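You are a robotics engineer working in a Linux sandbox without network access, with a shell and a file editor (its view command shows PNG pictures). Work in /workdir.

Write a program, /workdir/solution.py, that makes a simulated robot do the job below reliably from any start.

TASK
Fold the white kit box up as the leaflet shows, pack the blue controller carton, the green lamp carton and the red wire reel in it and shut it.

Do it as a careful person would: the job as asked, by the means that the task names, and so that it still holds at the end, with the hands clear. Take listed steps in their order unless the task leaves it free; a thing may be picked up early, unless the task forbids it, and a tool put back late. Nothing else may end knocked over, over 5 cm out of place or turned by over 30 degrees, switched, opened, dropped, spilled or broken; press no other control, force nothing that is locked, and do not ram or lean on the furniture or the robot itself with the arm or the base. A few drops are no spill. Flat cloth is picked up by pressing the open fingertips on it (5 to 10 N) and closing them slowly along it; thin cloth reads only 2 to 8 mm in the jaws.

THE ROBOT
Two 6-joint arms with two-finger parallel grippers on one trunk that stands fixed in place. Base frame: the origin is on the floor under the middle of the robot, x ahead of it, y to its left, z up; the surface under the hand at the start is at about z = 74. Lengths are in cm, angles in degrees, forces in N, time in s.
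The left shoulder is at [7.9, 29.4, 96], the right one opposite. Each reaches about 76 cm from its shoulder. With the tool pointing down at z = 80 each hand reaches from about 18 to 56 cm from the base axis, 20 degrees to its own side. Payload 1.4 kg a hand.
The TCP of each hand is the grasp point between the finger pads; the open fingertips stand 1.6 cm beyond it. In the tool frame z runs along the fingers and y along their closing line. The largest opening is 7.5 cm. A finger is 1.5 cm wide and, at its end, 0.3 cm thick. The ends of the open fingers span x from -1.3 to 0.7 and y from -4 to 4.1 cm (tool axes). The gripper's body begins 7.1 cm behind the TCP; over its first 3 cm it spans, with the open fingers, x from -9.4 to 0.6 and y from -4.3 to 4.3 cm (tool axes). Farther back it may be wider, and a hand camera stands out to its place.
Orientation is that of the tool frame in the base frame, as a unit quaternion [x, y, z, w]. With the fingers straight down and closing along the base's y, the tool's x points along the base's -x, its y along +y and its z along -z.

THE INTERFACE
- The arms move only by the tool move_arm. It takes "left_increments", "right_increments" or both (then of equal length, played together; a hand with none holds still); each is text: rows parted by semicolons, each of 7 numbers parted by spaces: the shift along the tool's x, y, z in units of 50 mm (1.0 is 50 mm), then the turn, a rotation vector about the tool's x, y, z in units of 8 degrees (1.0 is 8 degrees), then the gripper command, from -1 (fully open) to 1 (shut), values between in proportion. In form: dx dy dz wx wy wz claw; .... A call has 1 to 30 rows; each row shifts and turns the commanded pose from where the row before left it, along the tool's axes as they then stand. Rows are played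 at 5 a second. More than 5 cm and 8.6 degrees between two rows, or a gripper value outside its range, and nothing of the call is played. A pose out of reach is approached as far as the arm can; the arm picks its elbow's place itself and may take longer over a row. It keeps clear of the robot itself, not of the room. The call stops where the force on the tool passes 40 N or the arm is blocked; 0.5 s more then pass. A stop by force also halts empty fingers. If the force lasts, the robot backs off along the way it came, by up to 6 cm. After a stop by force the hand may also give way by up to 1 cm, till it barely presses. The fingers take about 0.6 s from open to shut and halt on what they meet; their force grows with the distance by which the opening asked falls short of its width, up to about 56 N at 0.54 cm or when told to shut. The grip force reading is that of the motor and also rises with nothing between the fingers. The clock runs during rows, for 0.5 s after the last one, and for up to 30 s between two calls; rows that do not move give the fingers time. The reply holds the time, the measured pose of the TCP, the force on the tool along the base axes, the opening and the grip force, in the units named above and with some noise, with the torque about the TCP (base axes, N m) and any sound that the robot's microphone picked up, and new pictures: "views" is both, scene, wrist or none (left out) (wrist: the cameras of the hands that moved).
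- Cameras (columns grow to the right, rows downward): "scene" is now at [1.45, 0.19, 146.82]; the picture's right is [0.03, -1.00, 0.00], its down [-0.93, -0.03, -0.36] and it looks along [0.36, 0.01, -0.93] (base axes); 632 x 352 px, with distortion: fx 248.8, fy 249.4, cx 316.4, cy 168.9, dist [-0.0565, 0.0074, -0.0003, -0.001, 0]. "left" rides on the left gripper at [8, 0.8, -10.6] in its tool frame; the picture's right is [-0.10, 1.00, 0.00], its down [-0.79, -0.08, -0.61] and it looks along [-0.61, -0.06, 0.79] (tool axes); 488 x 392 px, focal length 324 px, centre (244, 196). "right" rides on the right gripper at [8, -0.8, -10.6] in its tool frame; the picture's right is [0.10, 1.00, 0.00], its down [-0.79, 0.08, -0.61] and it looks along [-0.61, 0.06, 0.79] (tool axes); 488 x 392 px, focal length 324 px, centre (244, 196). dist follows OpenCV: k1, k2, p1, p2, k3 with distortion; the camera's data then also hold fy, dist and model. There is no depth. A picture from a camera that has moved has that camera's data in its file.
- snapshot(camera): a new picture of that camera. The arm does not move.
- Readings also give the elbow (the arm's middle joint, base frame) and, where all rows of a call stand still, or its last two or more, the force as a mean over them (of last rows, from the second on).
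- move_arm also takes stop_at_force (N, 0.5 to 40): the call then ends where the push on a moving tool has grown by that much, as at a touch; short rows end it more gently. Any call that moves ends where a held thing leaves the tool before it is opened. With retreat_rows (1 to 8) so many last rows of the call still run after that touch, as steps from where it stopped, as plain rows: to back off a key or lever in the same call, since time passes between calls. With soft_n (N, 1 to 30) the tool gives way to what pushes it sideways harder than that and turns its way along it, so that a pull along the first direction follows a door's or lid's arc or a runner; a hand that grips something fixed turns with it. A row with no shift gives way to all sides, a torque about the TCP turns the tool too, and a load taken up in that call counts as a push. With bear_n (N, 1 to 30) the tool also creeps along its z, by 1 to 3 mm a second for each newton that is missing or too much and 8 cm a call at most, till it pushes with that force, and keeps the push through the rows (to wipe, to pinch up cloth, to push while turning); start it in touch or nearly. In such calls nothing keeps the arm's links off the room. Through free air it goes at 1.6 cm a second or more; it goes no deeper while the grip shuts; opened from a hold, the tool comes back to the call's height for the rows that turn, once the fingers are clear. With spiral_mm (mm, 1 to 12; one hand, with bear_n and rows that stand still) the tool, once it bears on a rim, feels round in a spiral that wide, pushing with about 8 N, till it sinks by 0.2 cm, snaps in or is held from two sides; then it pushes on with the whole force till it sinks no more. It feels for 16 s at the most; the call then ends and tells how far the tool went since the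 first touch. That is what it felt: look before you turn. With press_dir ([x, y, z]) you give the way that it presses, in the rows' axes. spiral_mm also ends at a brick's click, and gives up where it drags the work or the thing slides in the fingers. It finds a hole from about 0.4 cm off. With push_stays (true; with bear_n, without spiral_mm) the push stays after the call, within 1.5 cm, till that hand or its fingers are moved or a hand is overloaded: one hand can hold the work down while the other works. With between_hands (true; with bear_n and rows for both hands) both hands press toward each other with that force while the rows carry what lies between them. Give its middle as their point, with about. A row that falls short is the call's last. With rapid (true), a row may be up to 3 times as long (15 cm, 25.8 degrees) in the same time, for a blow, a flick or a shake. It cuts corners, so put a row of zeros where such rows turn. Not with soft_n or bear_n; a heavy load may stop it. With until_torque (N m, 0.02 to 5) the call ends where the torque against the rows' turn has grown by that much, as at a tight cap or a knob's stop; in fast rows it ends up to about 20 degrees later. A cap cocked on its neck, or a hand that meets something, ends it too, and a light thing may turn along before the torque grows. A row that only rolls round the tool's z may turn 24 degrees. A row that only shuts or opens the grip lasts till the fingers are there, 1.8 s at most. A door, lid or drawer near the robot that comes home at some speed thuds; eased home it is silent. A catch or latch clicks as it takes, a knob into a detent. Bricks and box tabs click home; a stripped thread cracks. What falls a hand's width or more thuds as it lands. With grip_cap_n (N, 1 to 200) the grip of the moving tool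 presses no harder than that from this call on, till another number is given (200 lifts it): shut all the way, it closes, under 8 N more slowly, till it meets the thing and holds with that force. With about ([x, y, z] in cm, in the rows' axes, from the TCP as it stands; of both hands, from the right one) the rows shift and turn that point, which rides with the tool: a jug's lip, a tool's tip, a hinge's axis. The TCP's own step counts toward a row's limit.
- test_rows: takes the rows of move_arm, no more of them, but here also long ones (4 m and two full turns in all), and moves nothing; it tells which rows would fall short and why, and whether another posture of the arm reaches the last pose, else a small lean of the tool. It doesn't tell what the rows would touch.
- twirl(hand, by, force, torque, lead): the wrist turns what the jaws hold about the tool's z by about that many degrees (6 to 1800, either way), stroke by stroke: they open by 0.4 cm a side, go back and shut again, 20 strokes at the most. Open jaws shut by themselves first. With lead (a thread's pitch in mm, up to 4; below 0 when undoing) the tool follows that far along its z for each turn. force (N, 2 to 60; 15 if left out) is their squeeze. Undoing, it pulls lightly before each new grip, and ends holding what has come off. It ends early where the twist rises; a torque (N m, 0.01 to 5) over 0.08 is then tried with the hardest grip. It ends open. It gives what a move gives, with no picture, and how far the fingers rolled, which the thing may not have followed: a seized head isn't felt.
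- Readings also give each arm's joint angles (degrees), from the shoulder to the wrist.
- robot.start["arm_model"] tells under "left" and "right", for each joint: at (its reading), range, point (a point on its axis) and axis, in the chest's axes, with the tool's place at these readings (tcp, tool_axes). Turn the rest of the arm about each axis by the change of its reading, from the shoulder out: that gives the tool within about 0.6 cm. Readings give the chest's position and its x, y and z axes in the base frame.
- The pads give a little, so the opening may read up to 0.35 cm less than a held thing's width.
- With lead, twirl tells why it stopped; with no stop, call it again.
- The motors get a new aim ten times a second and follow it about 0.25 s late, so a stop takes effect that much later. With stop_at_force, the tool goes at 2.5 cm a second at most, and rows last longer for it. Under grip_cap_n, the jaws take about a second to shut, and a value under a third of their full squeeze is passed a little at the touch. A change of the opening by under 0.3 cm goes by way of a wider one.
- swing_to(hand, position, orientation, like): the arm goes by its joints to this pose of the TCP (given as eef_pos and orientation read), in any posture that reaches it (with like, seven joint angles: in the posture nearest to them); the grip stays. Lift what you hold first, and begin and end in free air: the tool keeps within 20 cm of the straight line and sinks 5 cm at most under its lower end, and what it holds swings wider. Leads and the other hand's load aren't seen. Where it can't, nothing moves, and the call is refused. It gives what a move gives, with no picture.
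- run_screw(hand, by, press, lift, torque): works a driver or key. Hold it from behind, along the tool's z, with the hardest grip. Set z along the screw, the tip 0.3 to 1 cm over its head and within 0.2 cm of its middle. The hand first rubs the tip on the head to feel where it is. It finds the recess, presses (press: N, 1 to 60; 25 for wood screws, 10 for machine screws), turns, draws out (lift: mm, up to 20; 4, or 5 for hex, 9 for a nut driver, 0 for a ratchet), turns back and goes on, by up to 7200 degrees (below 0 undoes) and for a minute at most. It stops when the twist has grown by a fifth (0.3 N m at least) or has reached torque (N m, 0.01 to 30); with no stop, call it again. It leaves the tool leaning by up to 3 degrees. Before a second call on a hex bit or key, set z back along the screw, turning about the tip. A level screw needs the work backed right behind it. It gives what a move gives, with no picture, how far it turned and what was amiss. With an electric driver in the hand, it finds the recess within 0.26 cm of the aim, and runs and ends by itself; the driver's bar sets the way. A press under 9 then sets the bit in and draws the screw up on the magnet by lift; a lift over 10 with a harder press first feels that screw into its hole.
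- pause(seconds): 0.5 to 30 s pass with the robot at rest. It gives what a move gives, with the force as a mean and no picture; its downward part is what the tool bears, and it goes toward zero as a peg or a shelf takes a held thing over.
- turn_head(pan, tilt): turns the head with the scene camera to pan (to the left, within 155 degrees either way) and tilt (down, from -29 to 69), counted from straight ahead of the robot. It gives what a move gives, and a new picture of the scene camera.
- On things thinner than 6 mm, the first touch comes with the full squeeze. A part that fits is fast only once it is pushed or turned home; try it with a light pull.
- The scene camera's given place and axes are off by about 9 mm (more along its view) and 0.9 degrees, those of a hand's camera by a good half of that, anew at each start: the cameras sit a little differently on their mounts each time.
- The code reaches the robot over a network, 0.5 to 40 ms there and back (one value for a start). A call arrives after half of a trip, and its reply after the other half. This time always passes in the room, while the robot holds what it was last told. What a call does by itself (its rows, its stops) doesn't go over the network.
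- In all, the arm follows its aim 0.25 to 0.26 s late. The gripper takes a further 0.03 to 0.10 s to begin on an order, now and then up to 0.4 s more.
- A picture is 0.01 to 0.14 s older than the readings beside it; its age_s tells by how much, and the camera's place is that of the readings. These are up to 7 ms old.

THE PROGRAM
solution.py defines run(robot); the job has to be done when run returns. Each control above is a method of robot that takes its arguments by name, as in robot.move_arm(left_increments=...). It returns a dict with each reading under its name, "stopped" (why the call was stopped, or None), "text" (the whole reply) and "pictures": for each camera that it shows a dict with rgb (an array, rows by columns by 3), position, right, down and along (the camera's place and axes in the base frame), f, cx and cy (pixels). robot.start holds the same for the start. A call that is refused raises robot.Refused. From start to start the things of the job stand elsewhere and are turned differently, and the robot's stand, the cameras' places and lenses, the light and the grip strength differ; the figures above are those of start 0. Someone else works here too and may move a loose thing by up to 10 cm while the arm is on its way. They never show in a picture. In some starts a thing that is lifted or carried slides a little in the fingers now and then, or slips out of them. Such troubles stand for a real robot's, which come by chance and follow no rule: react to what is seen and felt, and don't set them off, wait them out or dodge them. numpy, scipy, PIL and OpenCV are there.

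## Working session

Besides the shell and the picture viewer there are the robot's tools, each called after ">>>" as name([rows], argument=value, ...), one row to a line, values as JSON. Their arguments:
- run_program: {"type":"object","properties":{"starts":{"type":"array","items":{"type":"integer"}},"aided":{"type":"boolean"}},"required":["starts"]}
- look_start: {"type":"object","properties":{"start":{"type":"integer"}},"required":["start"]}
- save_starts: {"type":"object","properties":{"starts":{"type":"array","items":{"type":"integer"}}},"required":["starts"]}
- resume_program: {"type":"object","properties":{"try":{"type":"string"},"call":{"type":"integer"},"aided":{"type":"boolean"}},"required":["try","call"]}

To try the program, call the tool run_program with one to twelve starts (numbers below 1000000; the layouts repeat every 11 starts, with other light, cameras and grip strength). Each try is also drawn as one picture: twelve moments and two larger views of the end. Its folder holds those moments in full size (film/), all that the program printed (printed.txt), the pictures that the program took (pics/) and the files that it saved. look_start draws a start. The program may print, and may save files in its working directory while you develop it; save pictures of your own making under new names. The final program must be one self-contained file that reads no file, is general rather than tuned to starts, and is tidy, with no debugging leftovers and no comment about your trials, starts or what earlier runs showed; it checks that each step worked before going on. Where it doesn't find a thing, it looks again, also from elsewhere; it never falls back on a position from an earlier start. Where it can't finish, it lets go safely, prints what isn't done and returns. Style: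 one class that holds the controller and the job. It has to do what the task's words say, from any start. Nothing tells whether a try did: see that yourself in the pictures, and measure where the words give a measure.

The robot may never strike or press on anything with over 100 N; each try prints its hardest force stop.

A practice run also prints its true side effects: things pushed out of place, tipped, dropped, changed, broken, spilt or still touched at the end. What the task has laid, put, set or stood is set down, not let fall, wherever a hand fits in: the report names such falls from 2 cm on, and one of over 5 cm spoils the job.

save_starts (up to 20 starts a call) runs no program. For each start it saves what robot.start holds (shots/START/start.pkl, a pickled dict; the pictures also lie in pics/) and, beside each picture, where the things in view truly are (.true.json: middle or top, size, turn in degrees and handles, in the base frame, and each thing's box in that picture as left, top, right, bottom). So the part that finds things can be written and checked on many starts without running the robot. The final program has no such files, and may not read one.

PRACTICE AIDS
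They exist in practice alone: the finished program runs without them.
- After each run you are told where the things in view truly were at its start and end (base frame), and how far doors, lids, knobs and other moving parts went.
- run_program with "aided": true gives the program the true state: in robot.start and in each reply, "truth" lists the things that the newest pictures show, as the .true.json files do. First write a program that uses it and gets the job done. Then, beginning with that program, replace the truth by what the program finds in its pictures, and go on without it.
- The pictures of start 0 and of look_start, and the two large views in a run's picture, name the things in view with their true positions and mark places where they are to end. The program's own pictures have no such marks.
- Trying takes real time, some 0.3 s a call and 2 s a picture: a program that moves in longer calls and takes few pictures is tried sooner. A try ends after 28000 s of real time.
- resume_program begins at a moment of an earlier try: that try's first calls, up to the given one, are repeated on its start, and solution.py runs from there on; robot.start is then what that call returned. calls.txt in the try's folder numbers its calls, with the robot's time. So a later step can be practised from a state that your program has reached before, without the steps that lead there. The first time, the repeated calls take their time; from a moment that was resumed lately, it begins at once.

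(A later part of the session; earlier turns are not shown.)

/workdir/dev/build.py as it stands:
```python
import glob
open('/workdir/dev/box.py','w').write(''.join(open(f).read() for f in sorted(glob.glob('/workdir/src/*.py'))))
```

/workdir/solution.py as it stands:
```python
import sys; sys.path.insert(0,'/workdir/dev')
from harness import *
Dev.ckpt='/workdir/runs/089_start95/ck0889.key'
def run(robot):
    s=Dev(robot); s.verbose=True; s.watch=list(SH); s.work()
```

```bash
cd /workdir; cat src/e_fold.py src/f_wall.py src/z_run.py
```

```text
    def carry_path(self, goal):
        """The hand and the poses that take the box, held by an upright side, farthest toward goal."""
        change = vec(*(goal - self.box)[:2], wrap(goal[2] - self.box[2]))
        sides = [side for side in HANDS if self.bend[side + ' side'] > 70]
        best = 0, None, None
        for lean, hand, side, way in product((0, 15, -15, 25, -25), HANDS, sides, (1, -1)):
            path = []
            for part in np.linspace(0, 1, 11):
                x, y, yaw = self.box + part * change
                axes, spot = turn(Z, yaw), vec(-8.65 * SIDE[side], 1.5 * way - 0.05 * lean, 2.7)
                path.append((vec(x, y, TABLE) + axes @ spot, tool(way * axes[:, 1], axes[:, 1], lean)))
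            count = self.reachable(hand, path)
            if count > best[0]:
                count = min(count, self.reachable(hand, [(p + 6 * Z, R) for p, R in path]))
                best = max(best, (count, hand, path[:count]), key=lambda option: option[0])
            if best[0] == len(path):
                break
        if best[0] < 2:
            raise Trouble('the box is out of reach')
        return best[1], best[2], self.box + change * (best[0] - 1) / 10

    def carry(self, goal):
        """Take the box by a side and draw it over the table toward a pose."""
        hand, path, _ = self.carry_path(goal)
        self.approach(hand, path[0][0] + 5.5 * Z, path[0][1], 4)
        again, path, end = self.carry_path(goal)
        if again != hand:
            return self.retire(hand)
        self.travel({hand: (path[0][0] + 3.6 * Z, path[0][1], 4)}, height=6)
        self.go(hand, path[0], stop_at_force=12)
        self.grip(hand, 0, 20)
        self.go(hand, *path, step=1.5, angle=5, wait=2, holding=True)
        self.box = end
        self.grip(hand, 3)
        self.go(hand, (path[-1][0] + 4 * Z, path[-1][1]), step=1.5)
        self.retire(hand)
        self.look(moved=1.5)

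    def station(self, goal, slack=2.0):
        """Have the box at this pose, with the items out of its way."""
        self.look()
        for _ in range(12):
            if norm((goal - self.box)[:2]) < slack and abs(wrap(goal[2] - self.box[2])) < 3 * slack:
                return
            self.clear_table()
            upright = max(self.bend['left side'], self.bend['right side']) > 70
            (self.carry if upright else self.line_up)(goal)
        raise Trouble('the box cannot be brought into place')

    # ---------------------------------------------------------------- folding

    def approach(self, hand, p, R, opening, height=9):
        """Hover at a pose over the box and make sure from there that it still is where it was."""
        self.travel({hand: (p, R, opening)}, height, grip_cap_n=200)
        self.check_place(hand)

    def check_place(self, hand):
        before = self.box
        self.look(hand)
        if norm((self.box - before)[:2]) > 1.5 or abs(wrap(self.box[2] - before[2])) > 6:
            raise Trouble('the box has moved')

    def hold(self, hand, spot, force, lean, sideways=0.0):
        """Hold the box down at a spot of its frame with the shut fingers."""
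        R = tool(-X, SIDE[hand] * Y, lean)
        self.approach(hand, self.at(*spot[:2], max(7, spot[2] + 4)) - 2 * R[:, 2], R, 0)
        p = self.at(*spot)
        p += self.settle(hand, p + 1.2 * Z, R) * [1, 1, 0]
        asked = self.press(hand, p, R, force)
        if np.any(sideways):
            self.go(hand, self.pushing(hand, p, R, sideways - asked * Z), step=0.4)

    def lift_off(self, hand):
        """Take a hand that has been holding the box down off it and aside."""
        p, R = self.pose(hand)
        self.go(hand, (p + Z, R), step=0.5)
        self.go(hand, (p + 4 * Z - 3 * R[:, 2], R), step=2)
        self.retire(hand)

    def crease(self, name):
        """Where a panel lying on the table is hinged, its way out, and the way along for the camera."""
        out = self.way(PANELS[name][2])
        along = np.cross(Z, out)
        return self.at(*FOLDS[name].hinge, CARD / 2), out, along if along[0] < 0 else -along

    def steer(self, goals, slack, axes=X + Y + Z, limit=35):
        """Bring each hand to its goal (p, R, force), making up for the arm's give along these axes."""
        goals = {hand: (p + FLEX * force * axes, R, force) for hand, (p, R, force) in goals.items()}
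        for _ in range(4):
            paths = {hand: [self.pushing(hand, p + self.lead[hand], R, force)]
                     for hand, (p, R, force) in goals.items()}
            if not self.move(paths, step=0.7, angle=4):
                raise Trouble(f'a push was stopped: {self.read["stopped"] or "out of reach"}')
            misses = {hand: (p - self.pose(hand)[0]) * axes for hand, (p, _, _) in goals.items()}
            for hand, miss in misses.items():
                self.lead[hand] = self.lead[hand] + 0.8 * miss * min(1, 2 / norm(miss))
                if norm(self.lead[hand]) > 6 or (norm(miss) > slack and norm(self.force(hand)) > limit):
                    raise Trouble(f'the {hand} hand is held back')
            if max(map(norm, misses.values())) < slack:
                return

    def follow(self, hand, *steps):
        """Push along a path of (p, R, force)."""
        for step in steps:
            self.steer({hand: step}, 0.7, X + Y)

    def pinch(self, hand, name):
        """Break a crease: one fingertip presses beside it while the other lifts the panel's edge."""
        length = FOLDS[name].length
        wide = length + 1.5

        def astride(inner, width, lean):
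            return inner + width / 2 * raised(out, -lean), tool(along, out, lean)

        hinge, out, along = self.crease(name)
        self.approach(hand, *astride(hinge - 0.7 * out + 7 * Z, wide, 0), wide)
        hinge, out, along = self.crease(name)
        lean = 3.0
        hinge = hinge + CARD / 2 * Z
        hinge += self.settle(hand, *astride(hinge - 0.7 * out + 1.3 * Z, wide, lean)) * [1, 1, 0]
        inner = hinge - 0.7 * out
        push = -self.press(hand, *astride(inner, wide, lean), 24, inner) * Z
        for _ in range(3):
            torque = 100 * np.cross(Z, out) @ self.read[hand + '_torque']
            balance = torque / (self.force(hand)[2] * wide / 2)  # 1: all on the inner tip, -1: the outer
            if 0.2 < balance < 0.85:
                break
            lean += np.clip(2 * (balance - 0.5), -2, 1.2)
            self.go(hand, self.pushing(hand, *astride(inner, wide, lean), push, inner))
        self.go(hand, self.pushing(hand, *astride(inner, length + 0.6, lean), push, inner))
        holding = self.play({hand: [(self.q[hand], 0)]}, wait=3, holding=True, grip_cap_n=17)
        while (holding and lean > -33 and self.width(hand) > length - 1.5
               and self.solve(hand, *astride(hinge + 0.9 * Z, wide, lean - 4.4)) is not None):
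            self.bend[name] = max(self.bend[name], rest_after(9 - lean))
            lean -= 4.4
            width = self.width(hand)
            inner = hinge - max(0, width + 0.15 - length) * out
            holding = self.move({hand: [self.pushing(hand, *astride(inner, width, lean), push, inner)]},
                                angle=1.5, holding=True)
        self.call('pause', seconds=2)
        width = min(wide, self.width(hand) + 0.9)
        self.move({hand: [(*astride(hinge + 0.6 * Z, width, lean), width),
                          (*astride(hinge - 0.4 * out + 0.9 * Z, wide, lean), wide)]}, step=0.5, wait=2)
        self.go(hand, (hinge + length / 2 * out + 7 * Z, tool(along)))
        self.look(hand, moved=1)

    def slip_under(self, hand, name, depth):
        """Slide the shut fingers along the table under a panel's raised edge."""
        hinge, out, along = self.crease(name)
        R, start = tool(along, out, 42), hinge + (FOLDS[name].length + 1.5) * out + 0.3 * Z
        self.travel({hand: (start + 1.5 * Z, R, 0)}, height=8)
        fix = self.settle(hand, start, R)
        self.go(hand, (start + fix[2] * Z - (1.5 + depth) * out, R), step=0.7)

    def overbend(self, hand, name, peak):
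        """Push a panel round its crease to the peak angle and let it spring back."""
        hinge, out, along = self.crease(name)
        length, rest = FOLDS[name].length, self.bend[name]

        def arc(angle):
            radius = np.interp(angle, [30, 80], [length - 1.1, 1.3 + 0.4 * length])
            normal = raised(out, angle + 90)
            R = tool(along, out, np.interp(angle, [0, 40, 70, 130], [42, 38, 25, 10]))
            p = hinge + radius * raised(out, angle) - 0.3 * normal * (angle > 45)
            return p, R, CREASE_MOMENT / radius * normal * (angle > rest)

        self.working = {name: (0, 112), **{ear: (-51, 4) for ear in CREASES if PANELS[ear][0] == name}}
        self.slip_under(hand, name, 0.9)
        first = max(65, rest + 15)
        self.go(hand, *[self.pushing(hand, *arc(angle)) for angle in np.arange(20, first, 10)], step=0.7)
        self.follow(hand, *[arc(angle) for angle in np.linspace(first, peak, int((peak - first) / 20) + 2)])
        self.call('pause', seconds=3)
        self.bend[name] = rest_after(peak - 10)
        back = min(70, self.bend[name] - 5)
        R = arc(back)[1]
        self.go(hand, *[arc(angle)[:2] for angle in np.linspace(peak, back, 6)],
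                (hinge + 4 * out + 4 * Z, R), step=0.9, angle=5)
        self.go(hand, (hinge + 4 * out + 9 * Z, tool(along, out, 15)))

    def fold_up(self, hand, name):
        """Fold a panel up from the table so that it stays at its angle."""
        fold, holder = FOLDS[name], OTHER[hand]
        peak = fold.peak
        for attempt in range(8):
            if self.bend[name] >= fold.enough:
                return self.retire(hand)
            if self.bend[name] < (13 if attempt < 3 else 10):
                self.pinch(hand, name)
                continue
            self.retire(hand)
            self.hold(holder, (*fold.hold, CARD), 26, 26)
            self.overbend(hand, name, peak)
            self.lift_off(holder)
            self.look(hand, moved=1)
            if self.bend[name] > 40:
                peak = min(175, peak + max(0, fold.enough + 3 - self.bend[name]) / 0.667)
        raise Trouble(f'the {name} does not stay up')

    def fold_side(self, hand):
        self.station(self.facing_away(), 4)
        self.fold_up(hand, hand + ' side')

    def turn_ear(self, hand, name, peak):
        """Take an ear from above and swing it inward round its upright crease."""
        _, crease, out, outline = PANELS[name]

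        def held(angle, way):
            axes, origin = (part[NAMES.index(name)] for part in panel_frames(self.box, {**self.bend, name: angle}))
            spot = np.sign(outline[0][0]) * 11.4 * X + crease + (3.3 if way < 0 else 4.6) * out
            return origin + axes @ spot, tool(way * axes @ out)

        angles = np.linspace(self.bend[name], peak, 18)
        count, way = max((self.reachable(hand, [held(angle, way) for angle in angles]), -way) for way in (1, -1))
        way = -way
        if count < 6:
            raise Trouble(f'the {name} is out of reach')
        p, R = held(angles[0], way)
        self.travel({hand: (p + 4.5 * Z, R, 3.5)}, height=8)
        self.go(hand, (p + self.settle(hand, p + 3 * Z, R), R), stop_at_force=12)
        self.grip(hand, 0, 45)
        self.working[name] = -51, 115
        if self.width(hand) < 0.1:
            raise Trouble(f'the {name} is not between the fingers')
        self.go(hand, *[held(angle, way) for angle in angles[:count]], holding=True)
        self.call('pause', seconds=1.5)
        self.bend[name] = rest_after(angles[count - 1] - 3)
        self.working[name] = self.bend[name] - 24, self.bend[name] + 19
        self.go(hand, *[held(angle, way) for angle in np.linspace(angles[count - 1], self.bend[name], 6)])
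        self.grip(hand, 2.2)
        p, R = self.aim(hand)
        self.go(hand, (p + 3 * Z, R), (p + 6 * Z, R), (p + 7 * Z + 7 * self.way(out), R), step=1.5)
        self.look(hand)

    def fold_ears(self, end):
        """Fold in the two ears at one end while the other hand holds the other end down."""
        self.working = self.working or {f'{side} {end} ear': (-51, 10) for side in HANDS}
        self.station(LID_TO_RIGHT, 3)
        hand, spot = ('left', (0, 11, CARD)) if end == 'front' else ('right', (0, -11, CARD))
        self.hold(OTHER[hand], spot, 22, 30)
        for name in self.working:
            peak = 160
            for _ in range(4):
                if self.bend[name] < 84:
                    self.turn_ear(hand, name, peak)
                    peak += 4 * (self.bend[name] > 70)
            if self.bend[name] < 81:
                raise Trouble(f'the {name} does not stay in')
        self.retire(hand)
        self.lift_off(OTHER[hand])

    # ---------------------------------------------------------------- the double front wall

    def raise_wall(self, hand):
        """Stand the front wall up by the edge of the inner wall, and let it sink half way back."""
        hinge, out, along = self.crease('front wall')

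        def arc(angle, radius=None):
            radius = radius or np.interp(angle, [0, 30, 100], [9.5, 9, 8.8])
            lean = np.interp(angle, [0, 40, 70, 100], [42, 38, 25, 15])
            return hinge + radius * raised(out, angle), tool(along, out, lean)

        self.slip_under(hand, 'inner wall', 1.1)
        self.bend['front wall'], self.working = 42, {'front wall': (0, 70), 'inner wall': (0, 50)}
        self.go(hand, *[arc(angle) for angle in range(10, 101, 10)], step=0.7, angle=4, wait=3)
        self.go(hand, *[arc(angle) for angle in (85, 70, 55, 42)], arc(42, 12.5), step=1)
        self.go(hand, (hinge + 9 * out + 14 * Z, tool(along, out, 15)))
        self.look(hand)
        if self.bend['front wall'] < 25:
            raise Trouble('the front wall has not come up')

    def form_top(self, hand):
        """Crease the narrow wall top: grip down to the front wall, lower it and turn the hand up."""
        hinge, out, along = self.crease('front wall')

        def astride(angle, lean, back=0):
            inner = hinge + 4.3 * raised(out, angle) + CARD / 2 * raised(out, angle + 90)
            width = (hinge + 5.1 * raised(out, angle) - inner) @ raised(out, -lean) + CARD / 2
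            R = tool(along, out, lean)
            return inner + width / 2 * raised(out, -lean) - back * R[:, 2], R

        rest = self.bend['front wall']
        lean = 83 - rest
        R = tool(along, out, lean)
        edge = hinge + 5.8 * raised(out, rest) + 4.85 * raised(out, rest + self.bend['inner wall'])
        self.travel({hand: (edge - 3 * R[:, 2], R, 5.5)}, height=11)
        fix = self.settle(hand, edge - 2 * R[:, 2], R)
        hinge += fix
        self.go(hand, (edge + fix + 1.5 * R[:, 2], R), (*astride(rest, lean), 3), step=1.2, wait=1)
        self.grip(hand, 0, 30)
        if self.width(hand) < 0.1:
            raise Trouble('the front wall is not between the fingers')
        self.working = {'front wall': (0, 70), 'wall top': (0, 75)}
        for angle, lean, force in ((30, lean, 5), (22, lean, 9), (15, 40, 10), (13, 28, 10), (12, 15, 10),
                                   (11, 2, 10), (10, -10, 10)):
            self.go(hand, self.pushing(hand, *astride(angle, lean), -force * Z), step=0.5, angle=3)
        self.call('pause', seconds=2)
        self.go(hand, astride(20, -5), astride(35, 0), step=0.7, angle=4)
        self.grip(hand, 3)
        self.bend.update({'front wall': 27, 'wall top': 45, 'inner wall': 17})
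        self.go(hand, astride(42, -5, 3), astride(42, -10, 8), step=1.2)
        self.go(hand, (hinge + 9 * out + 14 * Z, tool(along, out, 15)))
        self.look(hand)
        if self.bend['wall top'] < 25:
            raise Trouble('the wall top is not creased')

    def roll_over(self, hand, holder):
        """Stand the front wall up with the outer finger, and roll the inner wall in with the other."""
        hinge, out, along = self.crease('front wall')

        def standing(angle, width=OPEN, back=0):
            R = tool(along, out, 42)
            outer = hinge + 4.2 * raised(out, angle) - CARD / 2 * raised(out, angle + 90) - back * R[:, 2]
            push = 0.06 * angle * raised(out, angle + 90) * (angle > rest)
            return (*self.pushing(hand, outer - width / 2 * raised(out, -42), R, push, outer), width)

        def hook(roll):
            inner = (hinge + 5.1 * Z + 0.7 * raised(out, 90 + np.interp(roll, [60, 120, 180], [45, 85, 90]))
                     + np.interp(roll, [90, 180], [3.3, 3.9]) * raised(out, 90 + roll) + CARD / 2 * raised(out, roll))
            lean = np.interp(roll, [70, 90, 150], [42, 25, 0])
            width = ((hinge - inner) @ out + CARD / 2) / cos(lean)
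            push = np.interp(roll, [70, 140], [-5, 0]) * out
            return (*self.pushing(hand, inner + width / 2 * raised(out, -lean), tool(along, out, lean), push), width)

        rest = min(self.bend['front wall'] - 5, 20)
        p, R = hinge + 12 * out + 13 * Z, tool(along, out, 42)
        self.travel({hand: (p, R, OPEN)}, height=13)
        hinge += self.settle(hand, *standing(rest, back=7)[:2])
        self.go(hand, *[standing(angle) for angle in np.linspace(rest, 90, 7)], step=1, wait=1)
        self.go(hand, *[standing(90, width) for width in (7, 6.5, 6, 5.5, 5)])
        self.bend.update({'front wall': 48, 'wall top': 48, 'inner wall': 30})
        self.working = {'front wall': (0, 97), 'inner wall': (12, 70)}
        for roll in range(70, 181, 10):
            self.go(hand, hook(roll), step=0.6, angle=5, grip_cap_n=30)
            if roll < 150 and self.force(hand)[2] > 18:
                raise Trouble('an ear is in the way of the inner wall')
            if roll == 130:
                self.lift_off(holder)
        self.grip(hand, 0, 30)
        for _ in range(8):
            if self.force(hand)[2] < 1.5 or self.width(hand) < 1.1:
                break
            p, R = self.aim(hand)
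            self.go(hand, (p + 0.3 * Z, R), wait=3)
        self.grip(hand, 0, 45)
        self.bend['inner wall'] = 55

    def latch(self, hand):
        """Press the clamped double wall down and rock it inward till its tabs are home in the floor."""
        _, out, along = self.crease('front wall')
        p = self.pose(hand)[0]

        def rock(lean, force, opening=0):
            R = tool(along, out, lean)
            with suppress(Trouble):  # at the end of the wrist's range
                self.move({hand: [(*self.pushing(hand, p + 3 * (Z + R[:, 2]), R, -force * Z), opening)]}, wait=1)

        for lean in (*range(0, -25, -4), -12, 0, *range(-8, -29, -4)):
            rock(lean, 18)
            if self.heard.count('click') >= 2:
                break
        for lean in np.linspace(lean, max(lean - 16, -36), 5)[1:]:
            rock(lean, 18)
        self.call('pause', seconds=2)
        rock(lean + 4, 6)
        rock(lean + 10, 0, 4.5)
        self.go(hand, (p, tool(along)))
        self.grip(hand, OPEN)
        self.go(hand, (p + 4.5 * Z, tool(along)), step=1)
        self.go(hand, (p + 11 * Z, tool(along)))
        if 'click' not in self.heard:
            raise Trouble('the tabs have not clicked into the floor')
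        self.bend.update({'front wall': 90, 'wall top': 86, 'inner wall': 94})
        self.working = {'front wall': (0, 97)}
        self.call('pause', seconds=4)
        self.look(hand, moved=1)
        if self.bend['front wall'] < 75:
            self.bend.update({'wall top': 48, 'inner wall': 55})
            raise Trouble('the front wall has sprung open')
        self.bend.update({'front wall': 90, 'left front ear': 90, 'right front ear': 90})

    def fold_front(self):
        hand, holder = 'left', 'right'
        self.station(LID_TO_RIGHT, 3)
        flat = self.bend['front wall'] < 25 and self.bend['wall top'] < 25
        for enough in (13, 13, 10, 10):
            if flat and self.bend['inner wall'] < enough:
                self.pinch(hand, 'inner wall')
        self.retire(hand)
        self.hold(holder, (0, 0.4, CARD), 24, 29)
        if flat:
            self.raise_wall(hand)
        if self.bend['wall top'] < 25:
            self.form_top(hand)
        if self.bend['front wall'] < 75:
            self.heard = ''
        self.roll_over(hand, holder)
        self.latch(hand)
        self.retire(hand)



def run(robot):
    KitBoxPacker(robot).work()
```

```bash
cd /workdir; python3 dev/build.py; cp dev/box.py solution.py; cp dev/box.py dev/box_091.py; python3 -m pyflakes solution.py 2>&1 | head; awk 'length>120' solution.py | head
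```

```text
python3.13: No module named pyflakes
```

>>> run_program(starts=[96,97,98,99,100,101,102,103,104,105,106,107], aided=false)

```text
start 96: the program ran to its end; ended at 1566 s after 985 calls; force stops 2, the hardest at 40 N; side effects: none; picture: runs/091_start96/film.png
truly, at the start (base frame, cm): white kit box middle [45.1, 12.5, 74.1], turned -46.0 degrees; blue controller carton middle [22.5, 1.0, 74.9], turned -106.0 degrees; white kit box inside top [45.2, 12.6, 74.3], turned -46.0 degrees; green lamp carton middle [50.6, -18.0, 74.9], turned 44.0 degrees; red wire reel middle [32.2, -11.6, 74.9], turned -117.0 degrees; white kit box left side middle [37.3, 20.6, 74.1], turned to -0.0 degrees (shut 90.0, open 0.0); white kit box left front ear middle [30.7, 14.2, 74.1], turned to -0.0 degrees (shut 90.0, open 0.0); white kit box left back ear middle [44.0, 27.0, 74.1], turned to 0.0 degrees (shut 90.0, open 0.0); white kit box front wall middle [38.4, 6.1, 74.1], turned to -0.0 degrees (shut 90.0, open 0.0); white kit box wall top middle [36.3, 4.1, 74.1], turned to -0.0 degrees (shut 90.0, open 0.0); white kit box inner wall middle [34.3, 2.2, 74.1], turned to -0.0 degrees (shut 90.0, open 0.0); white kit box back wall middle [51.8, 18.9, 74.1], turned to -0.0 degrees (shut 90.0, open 0.0); white kit box right front ear middle [46.1, -2.0, 74.1], turned to -0.0 degrees (shut 90.0, open 0.0); white kit box left lid wing middle [51.3, 32.4, 74.1], turned to 0.0 degrees (shut 90.0, open 0.0); white kit box right side middle [52.8, 4.4, 74.1], turned to -0.0 degrees (shut 90.0, open 0.0); white kit box lid middle [58.0, 24.9, 74.1], turned to -0.0 degrees (shut 90.0, open 0.0)
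truly, at the end (base frame, cm): white kit box middle [36.2, 2.0, 74.1], turned 179.0 degrees; blue controller carton middle [40.1, 1.7, 75.2], turned -92.0 degrees; white kit box inside top [36.2, 1.8, 74.3], turned 179.0 degrees; green lamp carton middle [33.1, 4.3, 75.2], turned -1.0 degrees; red wire reel middle [32.7, -0.5, 75.2], turned -50.0 degrees; white kit box wall top middle [36.4, 8.3, 79.3], turned to 89.6 degrees (shut 90.0, open 0.0); white kit box front wall middle [36.4, 8.7, 76.7], turned to 89.4 degrees (shut 90.0, open 0.0); white kit box inner wall middle [36.4, 8.0, 76.7], turned to 89.6 degrees (shut 90.0, open 0.0); white kit box lid flap middle [36.4, 7.5, 76.5], turned to 85.6 degrees (shut 90.0, open 0.0); white kit box back wall middle [36.1, -4.7, 76.7], turned to 88.8 degrees (shut 90.0, open 0.0); white kit box right back ear middle [30.3, -4.2, 76.7], turned to 89.5 degrees (shut 90.0, open 0.0); white kit box left back ear middle [41.9, -4.5, 76.7], turned to 89.5 degrees (shut 90.0, open 0.0); white kit box lid middle [36.2, 1.4, 78.9], turned to 94.3 degrees (shut 90.0, open 0.0); white kit box right side middle [27.6, 2.2, 76.7], turned to 89.7 degrees (shut 90.0, open 0.0); white kit box right lid wing middle [28.1, 1.7, 77.0], turned to 92.9 degrees (shut 90.0, open 0.0); white kit box left side middle [44.9, 1.8, 76.7], turned to 90.2 degrees (shut 90.0, open 0.0)
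truly, parts that move: white kit box left side turns from 90 (shut) to 0 (open) degrees: -0 at the start, -0 to 155.4 on the way, 90.2 at the end; white kit box left front ear turns from 90 (shut) to 0 (open) degrees: -0 at the start, -60.2 to 157.7 on the way, 89.6 at the end; white kit box left back ear turns from 90 (shut) to 0 (open) degrees: 0 at the start, -60.1 to 156.3 on the way, 89.5 at the end; white kit box front wall turns from 90 (shut) to 0 (open) degrees: -0 at the start, -0.7 to 90.6 on the way, 89.4 at the end; white kit box wall top turns from 90 (shut) to 0 (open) degrees: -0 at the start, -0.6 to 97.5 on the way, 89.6 at the end; white kit box inner wall turns from 90 (shut) to 0 (open) degrees: -0 at the start, -0 to 105.7 on the way, 89.6 at the end; white kit box back wall turns from 90 (shut) to 0 (open) degrees: -0 at the start, -2.9 to 90.5 on the way, 88.8 at the end; white kit box right front ear turns from 90 (shut) to 0 (open) degrees: -0 at the start, -44.1 to 159.6 on the way, 89.6 at the end
The kit box is folded, packed and shut.

start 97: the program ran to its end; ended at 1499 s after 941 calls; force stops 1, the hardest at 40 N; side effects: none; picture: runs/091_start97/film.png
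truly, at the start (base frame, cm): white kit box middle [52.8, -9.4, 74.1], turned -26.0 degrees; blue controller carton middle [35.3, 11.2, 74.9], turned 138.0 degrees; white kit box inside top [52.9, -9.2, 74.3], turned -26.0 degrees; green lamp carton middle [34.2, 0.1, 74.9], turned 168.0 degrees; red wire reel middle [30.2, -31.0, 74.9], turned 76.0 degrees; white kit box inner wall middle [46.1, -22.8, 74.1], turned to -0.0 degrees (shut 90.0, open 0.0); white kit box wall top middle [47.4, -20.2, 74.1], turned to -0.0 degrees (shut 90.0, open 0.0); white kit box left front ear middle [38.6, -12.7, 74.1], turned to -0.0 degrees (shut 90.0, open 0.0); white kit box front wall middle [48.7, -17.6, 74.1], turned to -0.0 degrees (shut 90.0, open 0.0); white kit box right front ear middle [58.7, -22.6, 74.1], turned to -0.0 degrees (shut 90.0, open 0.0); white kit box left side middle [42.7, -4.4, 74.1], turned to -0.0 degrees (shut 90.0, open 0.0); white kit box left back ear middle [46.8, 3.8, 74.1], turned to 0.0 degrees (shut 90.0, open 0.0); white kit box right side middle [62.8, -14.3, 74.1], turned to -0.0 degrees (shut 90.0, open 0.0); white kit box left lid wing middle [51.8, 11.5, 74.1], turned to 0.0 degrees (shut 90.0, open 0.0); white kit box back wall middle [56.9, -1.1, 74.1], turned to -0.0 degrees (shut 90.0, open 0.0); white kit box right back ear middle [66.9, -6.1, 74.1], turned to 0.0 degrees (shut 90.0, open 0.0)
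truly, at the end (base frame, cm): white kit box middle [36.4, 1.8, 74.1], turned 180.0 degrees; blue controller carton middle [40.1, 1.5, 75.2], turned 91.0 degrees; white kit box inside top [36.4, 1.6, 74.3], turned 180.0 degrees; green lamp carton middle [33.4, 4.1, 75.2], turned 179.0 degrees; red wire reel middle [32.9, -1.3, 75.2], turned 177.0 degrees; white kit box wall top middle [36.4, 8.1, 79.3], turned to 85.4 degrees (shut 90.0, open 0.0); white kit box front wall middle [36.4, 8.5, 76.7], turned to 89.5 degrees (shut 90.0, open 0.0); white kit box inner wall middle [36.4, 7.8, 76.8], turned to 93.8 degrees (shut 90.0, open 0.0); white kit box lid flap middle [36.4, 7.3, 76.6], turned to 84.9 degrees (shut 90.0, open 0.0); white kit box back wall middle [36.4, -5.0, 76.7], turned to 87.7 degrees (shut 90.0, open 0.0); white kit box right back ear middle [30.6, -4.6, 76.7], turned to 89.5 degrees (shut 90.0, open 0.0); white kit box left back ear middle [42.2, -4.6, 76.7], turned to 89.5 degrees (shut 90.0, open 0.0); white kit box lid middle [36.4, 1.1, 79.0], turned to 94.9 degrees (shut 90.0, open 0.0); white kit box right side middle [27.7, 1.8, 76.7], turned to 89.7 degrees (shut 90.0, open 0.0); white kit box right lid wing middle [28.3, 1.3, 77.1], turned to 91.9 degrees (shut 90.0, open 0.0); white kit box left side middle [45.1, 1.8, 76.7], turned to 89.8 degrees (shut 90.0, open 0.0)
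truly, parts that move: white kit box inner wall turns from 90 (shut) to 0 (open) degrees: -0 at the start, -0 to 108.6 on the way, 93.8 at the end; white kit box wall top turns from 90 (shut) to 0 (open) degrees: -0 at the start, -0.6 to 97.3 on the way, 85.4 at the end; white kit box left front ear turns from 90 (shut) to 0 (open) degrees: -0 at the start, -44.5 to 158.1 on the way, 89.6 at the end; white kit box front wall turns from 90 (shut) to 0 (open) degrees: -0 at the start, -1.5 to 90.7 on the way, 89.5 at the end; white kit box right front ear turns from 90 (shut) to 0 (open) degrees: -0 at the start, -35.4 to 159.8 on the way, 89.6 at the end; white kit box left side turns from 90 (shut) to 0 (open) degrees: -0 at the start, -0 to 151 on the way, 89.8 at the end; white kit box left back ear turns from 90 (shut) to 0 (open) degrees: 0 at the start, -44.5 to 157.6 on the way, 89.5 at the end; white kit box right side turns from 90 (shut) to 0 (open) degrees: -0 at the start, -0 to 148.7 on the way, 89.7 at the end
The kit box is folded, packed and shut.

start 98: the program ran to its end; ended at 1458 s after 945 calls; force stops 1, the hardest at 40 N; side effects: none; picture: runs/091_start98/film.png
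truly, at the start (base frame, cm): white kit box middle [41.7, -10.6, 74.1], turned -49.0 degrees; blue controller carton middle [23.9, 26.0, 74.9], turned -136.0 degrees; white kit box inside top [41.8, -10.5, 74.3], turned -49.0 degrees; green lamp carton middle [31.6, -44.0, 74.9], turned -171.0 degrees; red wire reel middle [43.5, -38.0, 74.9], turned -107.0 degrees; white kit box inner wall middle [30.3, -20.4, 74.1], turned to -0.0 degrees (shut 90.0, open 0.0); white kit box right front ear middle [41.9, -25.2, 74.1], turned to -0.0 degrees (shut 90.0, open 0.0); white kit box wall top middle [32.5, -18.5, 74.1], turned to -0.0 degrees (shut 90.0, open 0.0); white kit box front wall middle [34.6, -16.6, 74.1], turned to -0.0 degrees (shut 90.0, open 0.0); white kit box right side middle [49.0, -19.2, 74.1], turned to -0.0 degrees (shut 90.0, open 0.0); white kit box left front ear middle [27.4, -8.1, 74.1], turned to -0.0 degrees (shut 90.0, open 0.0); white kit box left lid wing middle [49.0, 8.9, 74.1], turned to 0.0 degrees (shut 90.0, open 0.0); white kit box left back ear middle [41.4, 3.8, 74.1], turned to 0.0 degrees (shut 90.0, open 0.0); white kit box left side middle [34.4, -2.1, 74.1], turned to -0.0 degrees (shut 90.0, open 0.0); white kit box right back ear middle [55.9, -13.2, 74.1], turned to 0.0 degrees (shut 90.0, open 0.0); white kit box back wall middle [48.7, -4.6, 74.1], turned to -0.0 degrees (shut 90.0, open 0.0)
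truly, at the end (base frame, cm): white kit box middle [36.5, 2.2, 74.1], turned -180.0 degrees; blue controller carton middle [40.4, 1.6, 75.2], turned 90.0 degrees; white kit box inside top [36.5, 2.1, 74.3], turned -180.0 degrees; green lamp carton middle [33.4, 4.6, 75.2], turned -179.0 degrees; red wire reel middle [33.2, -0.4, 75.2], turned -6.0 degrees; white kit box wall top middle [36.5, 8.6, 79.3], turned to 79.9 degrees (shut 90.0, open 0.0); white kit box front wall middle [36.5, 8.9, 76.7], turned to 89.5 degrees (shut 90.0, open 0.0); white kit box inner wall middle [36.5, 8.2, 76.9], turned to 99.2 degrees (shut 90.0, open 0.0); white kit box lid flap middle [36.5, 7.7, 76.5], turned to 84.5 degrees (shut 90.0, open 0.0); white kit box back wall middle [36.6, -4.5, 76.7], turned to 87.7 degrees (shut 90.0, open 0.0); white kit box right back ear middle [30.7, -4.1, 76.7], turned to 89.7 degrees (shut 90.0, open 0.0); white kit box lid middle [36.5, 1.5, 78.9], turned to 95.2 degrees (shut 90.0, open 0.0); white kit box left back ear middle [42.4, -4.1, 76.7], turned to 89.5 degrees (shut 90.0, open 0.0); white kit box right side middle [27.9, 2.2, 76.7], turned to 89.8 degrees (shut 90.0, open 0.0); white kit box left side middle [45.2, 2.2, 76.7], turned to 89.9 degrees (shut 90.0, open 0.0); white kit box left lid wing middle [44.6, 1.7, 77.0], turned to 93.6 degrees (shut 90.0, open 0.0)
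truly, parts that move: white kit box inner wall turns from 90 (shut) to 0 (open) degrees: -0 at the start, -0 to 108.2 on the way, 99.2 at the end; white kit box right front ear turns from 90 (shut) to 0 (open) degrees: -0 at the start, -57 to 158.9 on the way, 89.6 at the end; white kit box wall top turns from 90 (shut) to 0 (open) degrees: -0 at the start, -0.9 to 86.7 on the way, 79.9 at the end; white kit box front wall turns from 90 (shut) to 0 (open) degrees: -0 at the start, -2.6 to 90.9 on the way, 89.5 at the end; white kit box right side turns from 90 (shut) to 0 (open) degrees: -0 at the start, -0 to 154.5 on the way, 89.8 at the end; white kit box left front ear turns from 90 (shut) to 0 (open) degrees: -0 at the start, -45 to 154 on the way, 89.6 at the end; white kit box left lid wing turns from 90 (shut) to 0 (open) degrees: 0 at the start, 0 to 165.3 on the way, 93.6 at the end; white kit box left back ear turns from 90 (shut) to 0 (open) degrees: 0 at the start, -45 to 154.5 on the way, 89.5 at the end
The kit box is folded, packed and shut.

start 99: the program ran to its end; ended at 1464 s after 915 calls; force stops 1, the hardest at 40 N; side effects: none; picture: runs/091_start99/film.png
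truly, at the start (base frame, cm): white kit box middle [41.4, 5.3, 74.1], turned -72.0 degrees; blue controller carton middle [48.2, 29.4, 74.9], turned 101.0 degrees; white kit box inside top [41.6, 5.4, 74.3], turned -72.0 degrees; green lamp carton middle [53.8, -11.6, 74.9], turned 55.0 degrees; red wire reel middle [38.1, -16.1, 74.9], turned -119.0 degrees; white kit box left side middle [38.0, 16.0, 74.1], turned to -0.0 degrees (shut 90.0, open 0.0); white kit box right front ear middle [36.0, -8.2, 74.1], turned to -0.0 degrees (shut 90.0, open 0.0); white kit box left front ear middle [29.2, 13.2, 74.1], turned to -0.0 degrees (shut 90.0, open 0.0); white kit box left back ear middle [46.8, 18.8, 74.1], turned to 0.0 degrees (shut 90.0, open 0.0); white kit box inner wall middle [27.1, 0.8, 74.1], turned to -0.0 degrees (shut 90.0, open 0.0); white kit box wall top middle [29.9, 1.7, 74.1], turned to -0.0 degrees (shut 90.0, open 0.0); white kit box front wall middle [32.6, 2.5, 74.1], turned to -0.0 degrees (shut 90.0, open 0.0); white kit box right side middle [44.8, -5.4, 74.1], turned to -0.0 degrees (shut 90.0, open 0.0); white kit box back wall middle [50.2, 8.1, 74.1], turned to -0.0 degrees (shut 90.0, open 0.0); white kit box left lid wing middle [55.7, 20.4, 74.1], turned to 0.0 degrees (shut 90.0, open 0.0); white kit box right back ear middle [53.5, -2.6, 74.1], turned to 0.0 degrees (shut 90.0, open 0.0)
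truly, at the end (base frame, cm): white kit box middle [36.5, 2.0, 74.1], turned 179.0 degrees; blue controller carton middle [40.2, 1.4, 75.2], turned 90.0 degrees; white kit box inside top [36.5, 1.8, 74.3], turned 179.0 degrees; green lamp carton middle [33.6, 4.3, 75.2], turned 0.0 degrees; red wire reel middle [33.0, -0.8, 75.2], turned -50.0 degrees; white kit box wall top middle [36.6, 8.4, 79.3], turned to 84.8 degrees (shut 90.0, open 0.0); white kit box front wall middle [36.6, 8.7, 76.7], turned to 89.5 degrees (shut 90.0, open 0.0); white kit box inner wall middle [36.6, 8.0, 76.8], turned to 94.4 degrees (shut 90.0, open 0.0); white kit box lid flap middle [36.6, 7.5, 76.6], turned to 84.9 degrees (shut 90.0, open 0.0); white kit box back wall middle [36.5, -4.8, 76.7], turned to 87.7 degrees (shut 90.0, open 0.0); white kit box right back ear middle [30.7, -4.3, 76.7], turned to 89.5 degrees (shut 90.0, open 0.0); white kit box left back ear middle [42.3, -4.4, 76.7], turned to 89.5 degrees (shut 90.0, open 0.0); white kit box lid middle [36.5, 1.3, 79.0], turned to 94.8 degrees (shut 90.0, open 0.0); white kit box right side middle [27.9, 2.1, 76.7], turned to 89.7 degrees (shut 90.0, open 0.0); white kit box left side middle [45.2, 1.9, 76.7], turned to 90.2 degrees (shut 90.0, open 0.0); white kit box left lid wing middle [44.6, 1.4, 77.1], turned to 93.0 degrees (shut 90.0, open 0.0)
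truly, parts that move: white kit box left side turns from 90 (shut) to 0 (open) degrees: -0 at the start, -0 to 150.8 on the way, 90.2 at the end; white kit box right front ear turns from 90 (shut) to 0 (open) degrees: -0 at the start, -38.5 to 159.7 on the way, 89.6 at the end; white kit box left front ear turns from 90 (shut) to 0 (open) degrees: -0 at the start, -43.4 to 155.9 on the way, 89.6 at the end; white kit box left back ear turns from 90 (shut) to 0 (open) degrees: 0 at the start, -43.4 to 153.9 on the way, 89.5 at the end; white kit box inner wall turns from 90 (shut) to 0 (open) degrees: -0 at the start, -0 to 108.1 on the way, 94.4 at the end; white kit box wall top turns from 90 (shut) to 0 (open) degrees: -0 at the start, -0 to 89.1 on the way, 84.8 at the end; white kit box front wall turns from 90 (shut) to 0 (open) degrees: -0 at the start, -2.4 to 91.1 on the way, 89.5 at the end; white kit box right side turns from 90 (shut) to 0 (open) degrees: -0 at the start, -0 to 149.5 on the way, 89.7 at the end
The kit box is folded, packed and shut.

start 100: the program ran to its end; ended at 1497 s after 954 calls; force stops 0; side effects: none; picture: runs/091_start100/film.png
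truly, at the start (base frame, cm): white kit box middle [33.1, 9.7, 74.1], turned -116.0 degrees; blue controller carton middle [40.9, 30.2, 74.9], turned -129.0 degrees; white kit box inside top [33.2, 9.6, 74.3], turned -116.0 degrees; green lamp carton middle [27.9, -28.6, 74.9], turned 153.0 degrees; red wire reel middle [37.9, -25.3, 74.9], turned -120.0 degrees; white kit box front wall middle [24.8, 13.8, 74.1], turned to -0.0 degrees (shut 90.0, open 0.0); white kit box left side middle [38.0, 19.8, 74.1], turned to -0.0 degrees (shut 90.0, open 0.0); white kit box wall top middle [22.2, 15.0, 74.1], turned to -0.0 degrees (shut 90.0, open 0.0); white kit box back wall middle [41.4, 5.7, 74.1], turned to -0.0 degrees (shut 90.0, open 0.0); white kit box left front ear middle [29.7, 23.8, 74.1], turned to -0.0 degrees (shut 90.0, open 0.0); white kit box right side middle [28.2, -0.4, 74.1], turned to -0.0 degrees (shut 90.0, open 0.0); white kit box inner wall middle [19.6, 16.3, 74.1], turned to -0.0 degrees (shut 90.0, open 0.0); white kit box right front ear middle [19.9, 3.7, 74.1], turned to -0.0 degrees (shut 90.0, open 0.0); white kit box left back ear middle [46.2, 15.8, 74.1], turned to 0.0 degrees (shut 90.0, open 0.0); white kit box right back ear middle [36.4, -4.4, 74.1], turned to 0.0 degrees (shut 90.0, open 0.0); white kit box right lid wing middle [45.0, -7.4, 74.1], turned to 0.0 degrees (shut 90.0, open 0.0)
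truly, at the end (base frame, cm): white kit box middle [36.7, 1.2, 74.1], turned -179.0 degrees; blue controller carton middle [40.5, 0.9, 75.2], turned 90.0 degrees; white kit box inside top [36.7, 1.0, 74.3], turned -179.0 degrees; green lamp carton middle [33.4, 3.3, 75.2], turned -179.0 degrees; red wire reel middle [33.1, -1.2, 75.2], turned -26.0 degrees; white kit box wall top middle [36.6, 7.5, 79.3], turned to 85.4 degrees (shut 90.0, open 0.0); white kit box front wall middle [36.6, 7.9, 76.7], turned to 89.5 degrees (shut 90.0, open 0.0); white kit box inner wall middle [36.6, 7.1, 76.8], turned to 93.8 degrees (shut 90.0, open 0.0); white kit box lid flap middle [36.6, 6.7, 76.5], turned to 84.4 degrees (shut 90.0, open 0.0); white kit box back wall middle [36.7, -5.6, 76.7], turned to 87.7 degrees (shut 90.0, open 0.0); white kit box right back ear middle [30.9, -5.2, 76.7], turned to 89.5 degrees (shut 90.0, open 0.0); white kit box left back ear middle [42.5, -5.1, 76.7], turned to 89.5 degrees (shut 90.0, open 0.0); white kit box lid middle [36.7, 0.5, 78.9], turned to 95.3 degrees (shut 90.0, open 0.0); white kit box right side middle [28.0, 1.1, 76.7], turned to 89.8 degrees (shut 90.0, open 0.0); white kit box right lid wing middle [28.5, 0.6, 77.0], turned to 89.5 degrees (shut 90.0, open 0.0); white kit box left side middle [45.3, 1.3, 76.7], turned to 90.2 degrees (shut 90.0, open 0.0)
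truly, parts that move: white kit box front wall turns from 90 (shut) to 0 (open) degrees: -0 at the start, -2.3 to 90.9 on the way, 89.5 at the end; white kit box left side turns from 90 (shut) to 0 (open) degrees: -0 at the start, -0 to 150.4 on the way, 90.2 at the end; white kit box wall top turns from 90 (shut) to 0 (open) degrees: -0 at the start, -0.5 to 96.3 on the way, 85.4 at the end; white kit box back wall turns from 90 (shut) to 0 (open) degrees: -0 at the start, -2 to 90.5 on the way, 87.7 at the end; white kit box left front ear turns from 90 (shut) to 0 (open) degrees: -0 at the start, -42.1 to 157.1 on the way, 89.6 at the end; white kit box right side turns from 90 (shut) to 0 (open) degrees: -0 at the start, -0 to 151.7 on the way, 89.8 at the end; white kit box inner wall turns from 90 (shut) to 0 (open) degrees: -0 at the start, -0 to 103.7 on the way, 93.8 at the end; white kit box right front ear turns from 90 (shut) to 0 (open) degrees: -0 at the start, -47.3 to 159.1 on the way, 89.6 at the end
The kit box is folded, packed and shut.

start 101: the program ran to its end; ended at 1480 s after 931 calls; force stops 1, the hardest at 40 N; side effects: none; picture: runs/091_start101/film.png
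truly, at the start (base frame, cm): white kit box middle [37.2, 7.1, 74.1], turned -94.0 degrees; blue controller carton middle [22.4, 28.5, 74.9], turned -149.0 degrees; white kit box inside top [37.4, 7.1, 74.3], turned -94.0 degrees; green lamp carton middle [21.4, -28.6, 74.9], turned -104.0 degrees; red wire reel middle [54.5, -27.0, 74.9], turned -81.0 degrees; white kit box front wall middle [28.0, 7.7, 74.1], turned to -0.0 degrees (shut 90.0, open 0.0); white kit box wall top middle [25.1, 7.8, 74.1], turned to -0.0 degrees (shut 90.0, open 0.0); white kit box right front ear middle [27.3, -3.5, 74.1], turned to -0.0 degrees (shut 90.0, open 0.0); white kit box inner wall middle [22.3, 8.0, 74.1], turned to -0.0 degrees (shut 90.0, open 0.0); white kit box right side middle [36.5, -4.1, 74.1], turned to -0.0 degrees (shut 90.0, open 0.0); white kit box left front ear middle [28.7, 18.8, 74.1], turned to -0.0 degrees (shut 90.0, open 0.0); white kit box left side middle [37.9, 18.3, 74.1], turned to -0.0 degrees (shut 90.0, open 0.0); white kit box back wall middle [46.4, 6.5, 74.1], turned to -0.0 degrees (shut 90.0, open 0.0); white kit box right back ear middle [45.7, -4.7, 74.1], turned to 0.0 degrees (shut 90.0, open 0.0); white kit box left back ear middle [47.1, 17.7, 74.1], turned to 0.0 degrees (shut 90.0, open 0.0); white kit box lid middle [55.1, 6.0, 74.1], turned to -0.0 degrees (shut 90.0, open 0.0)
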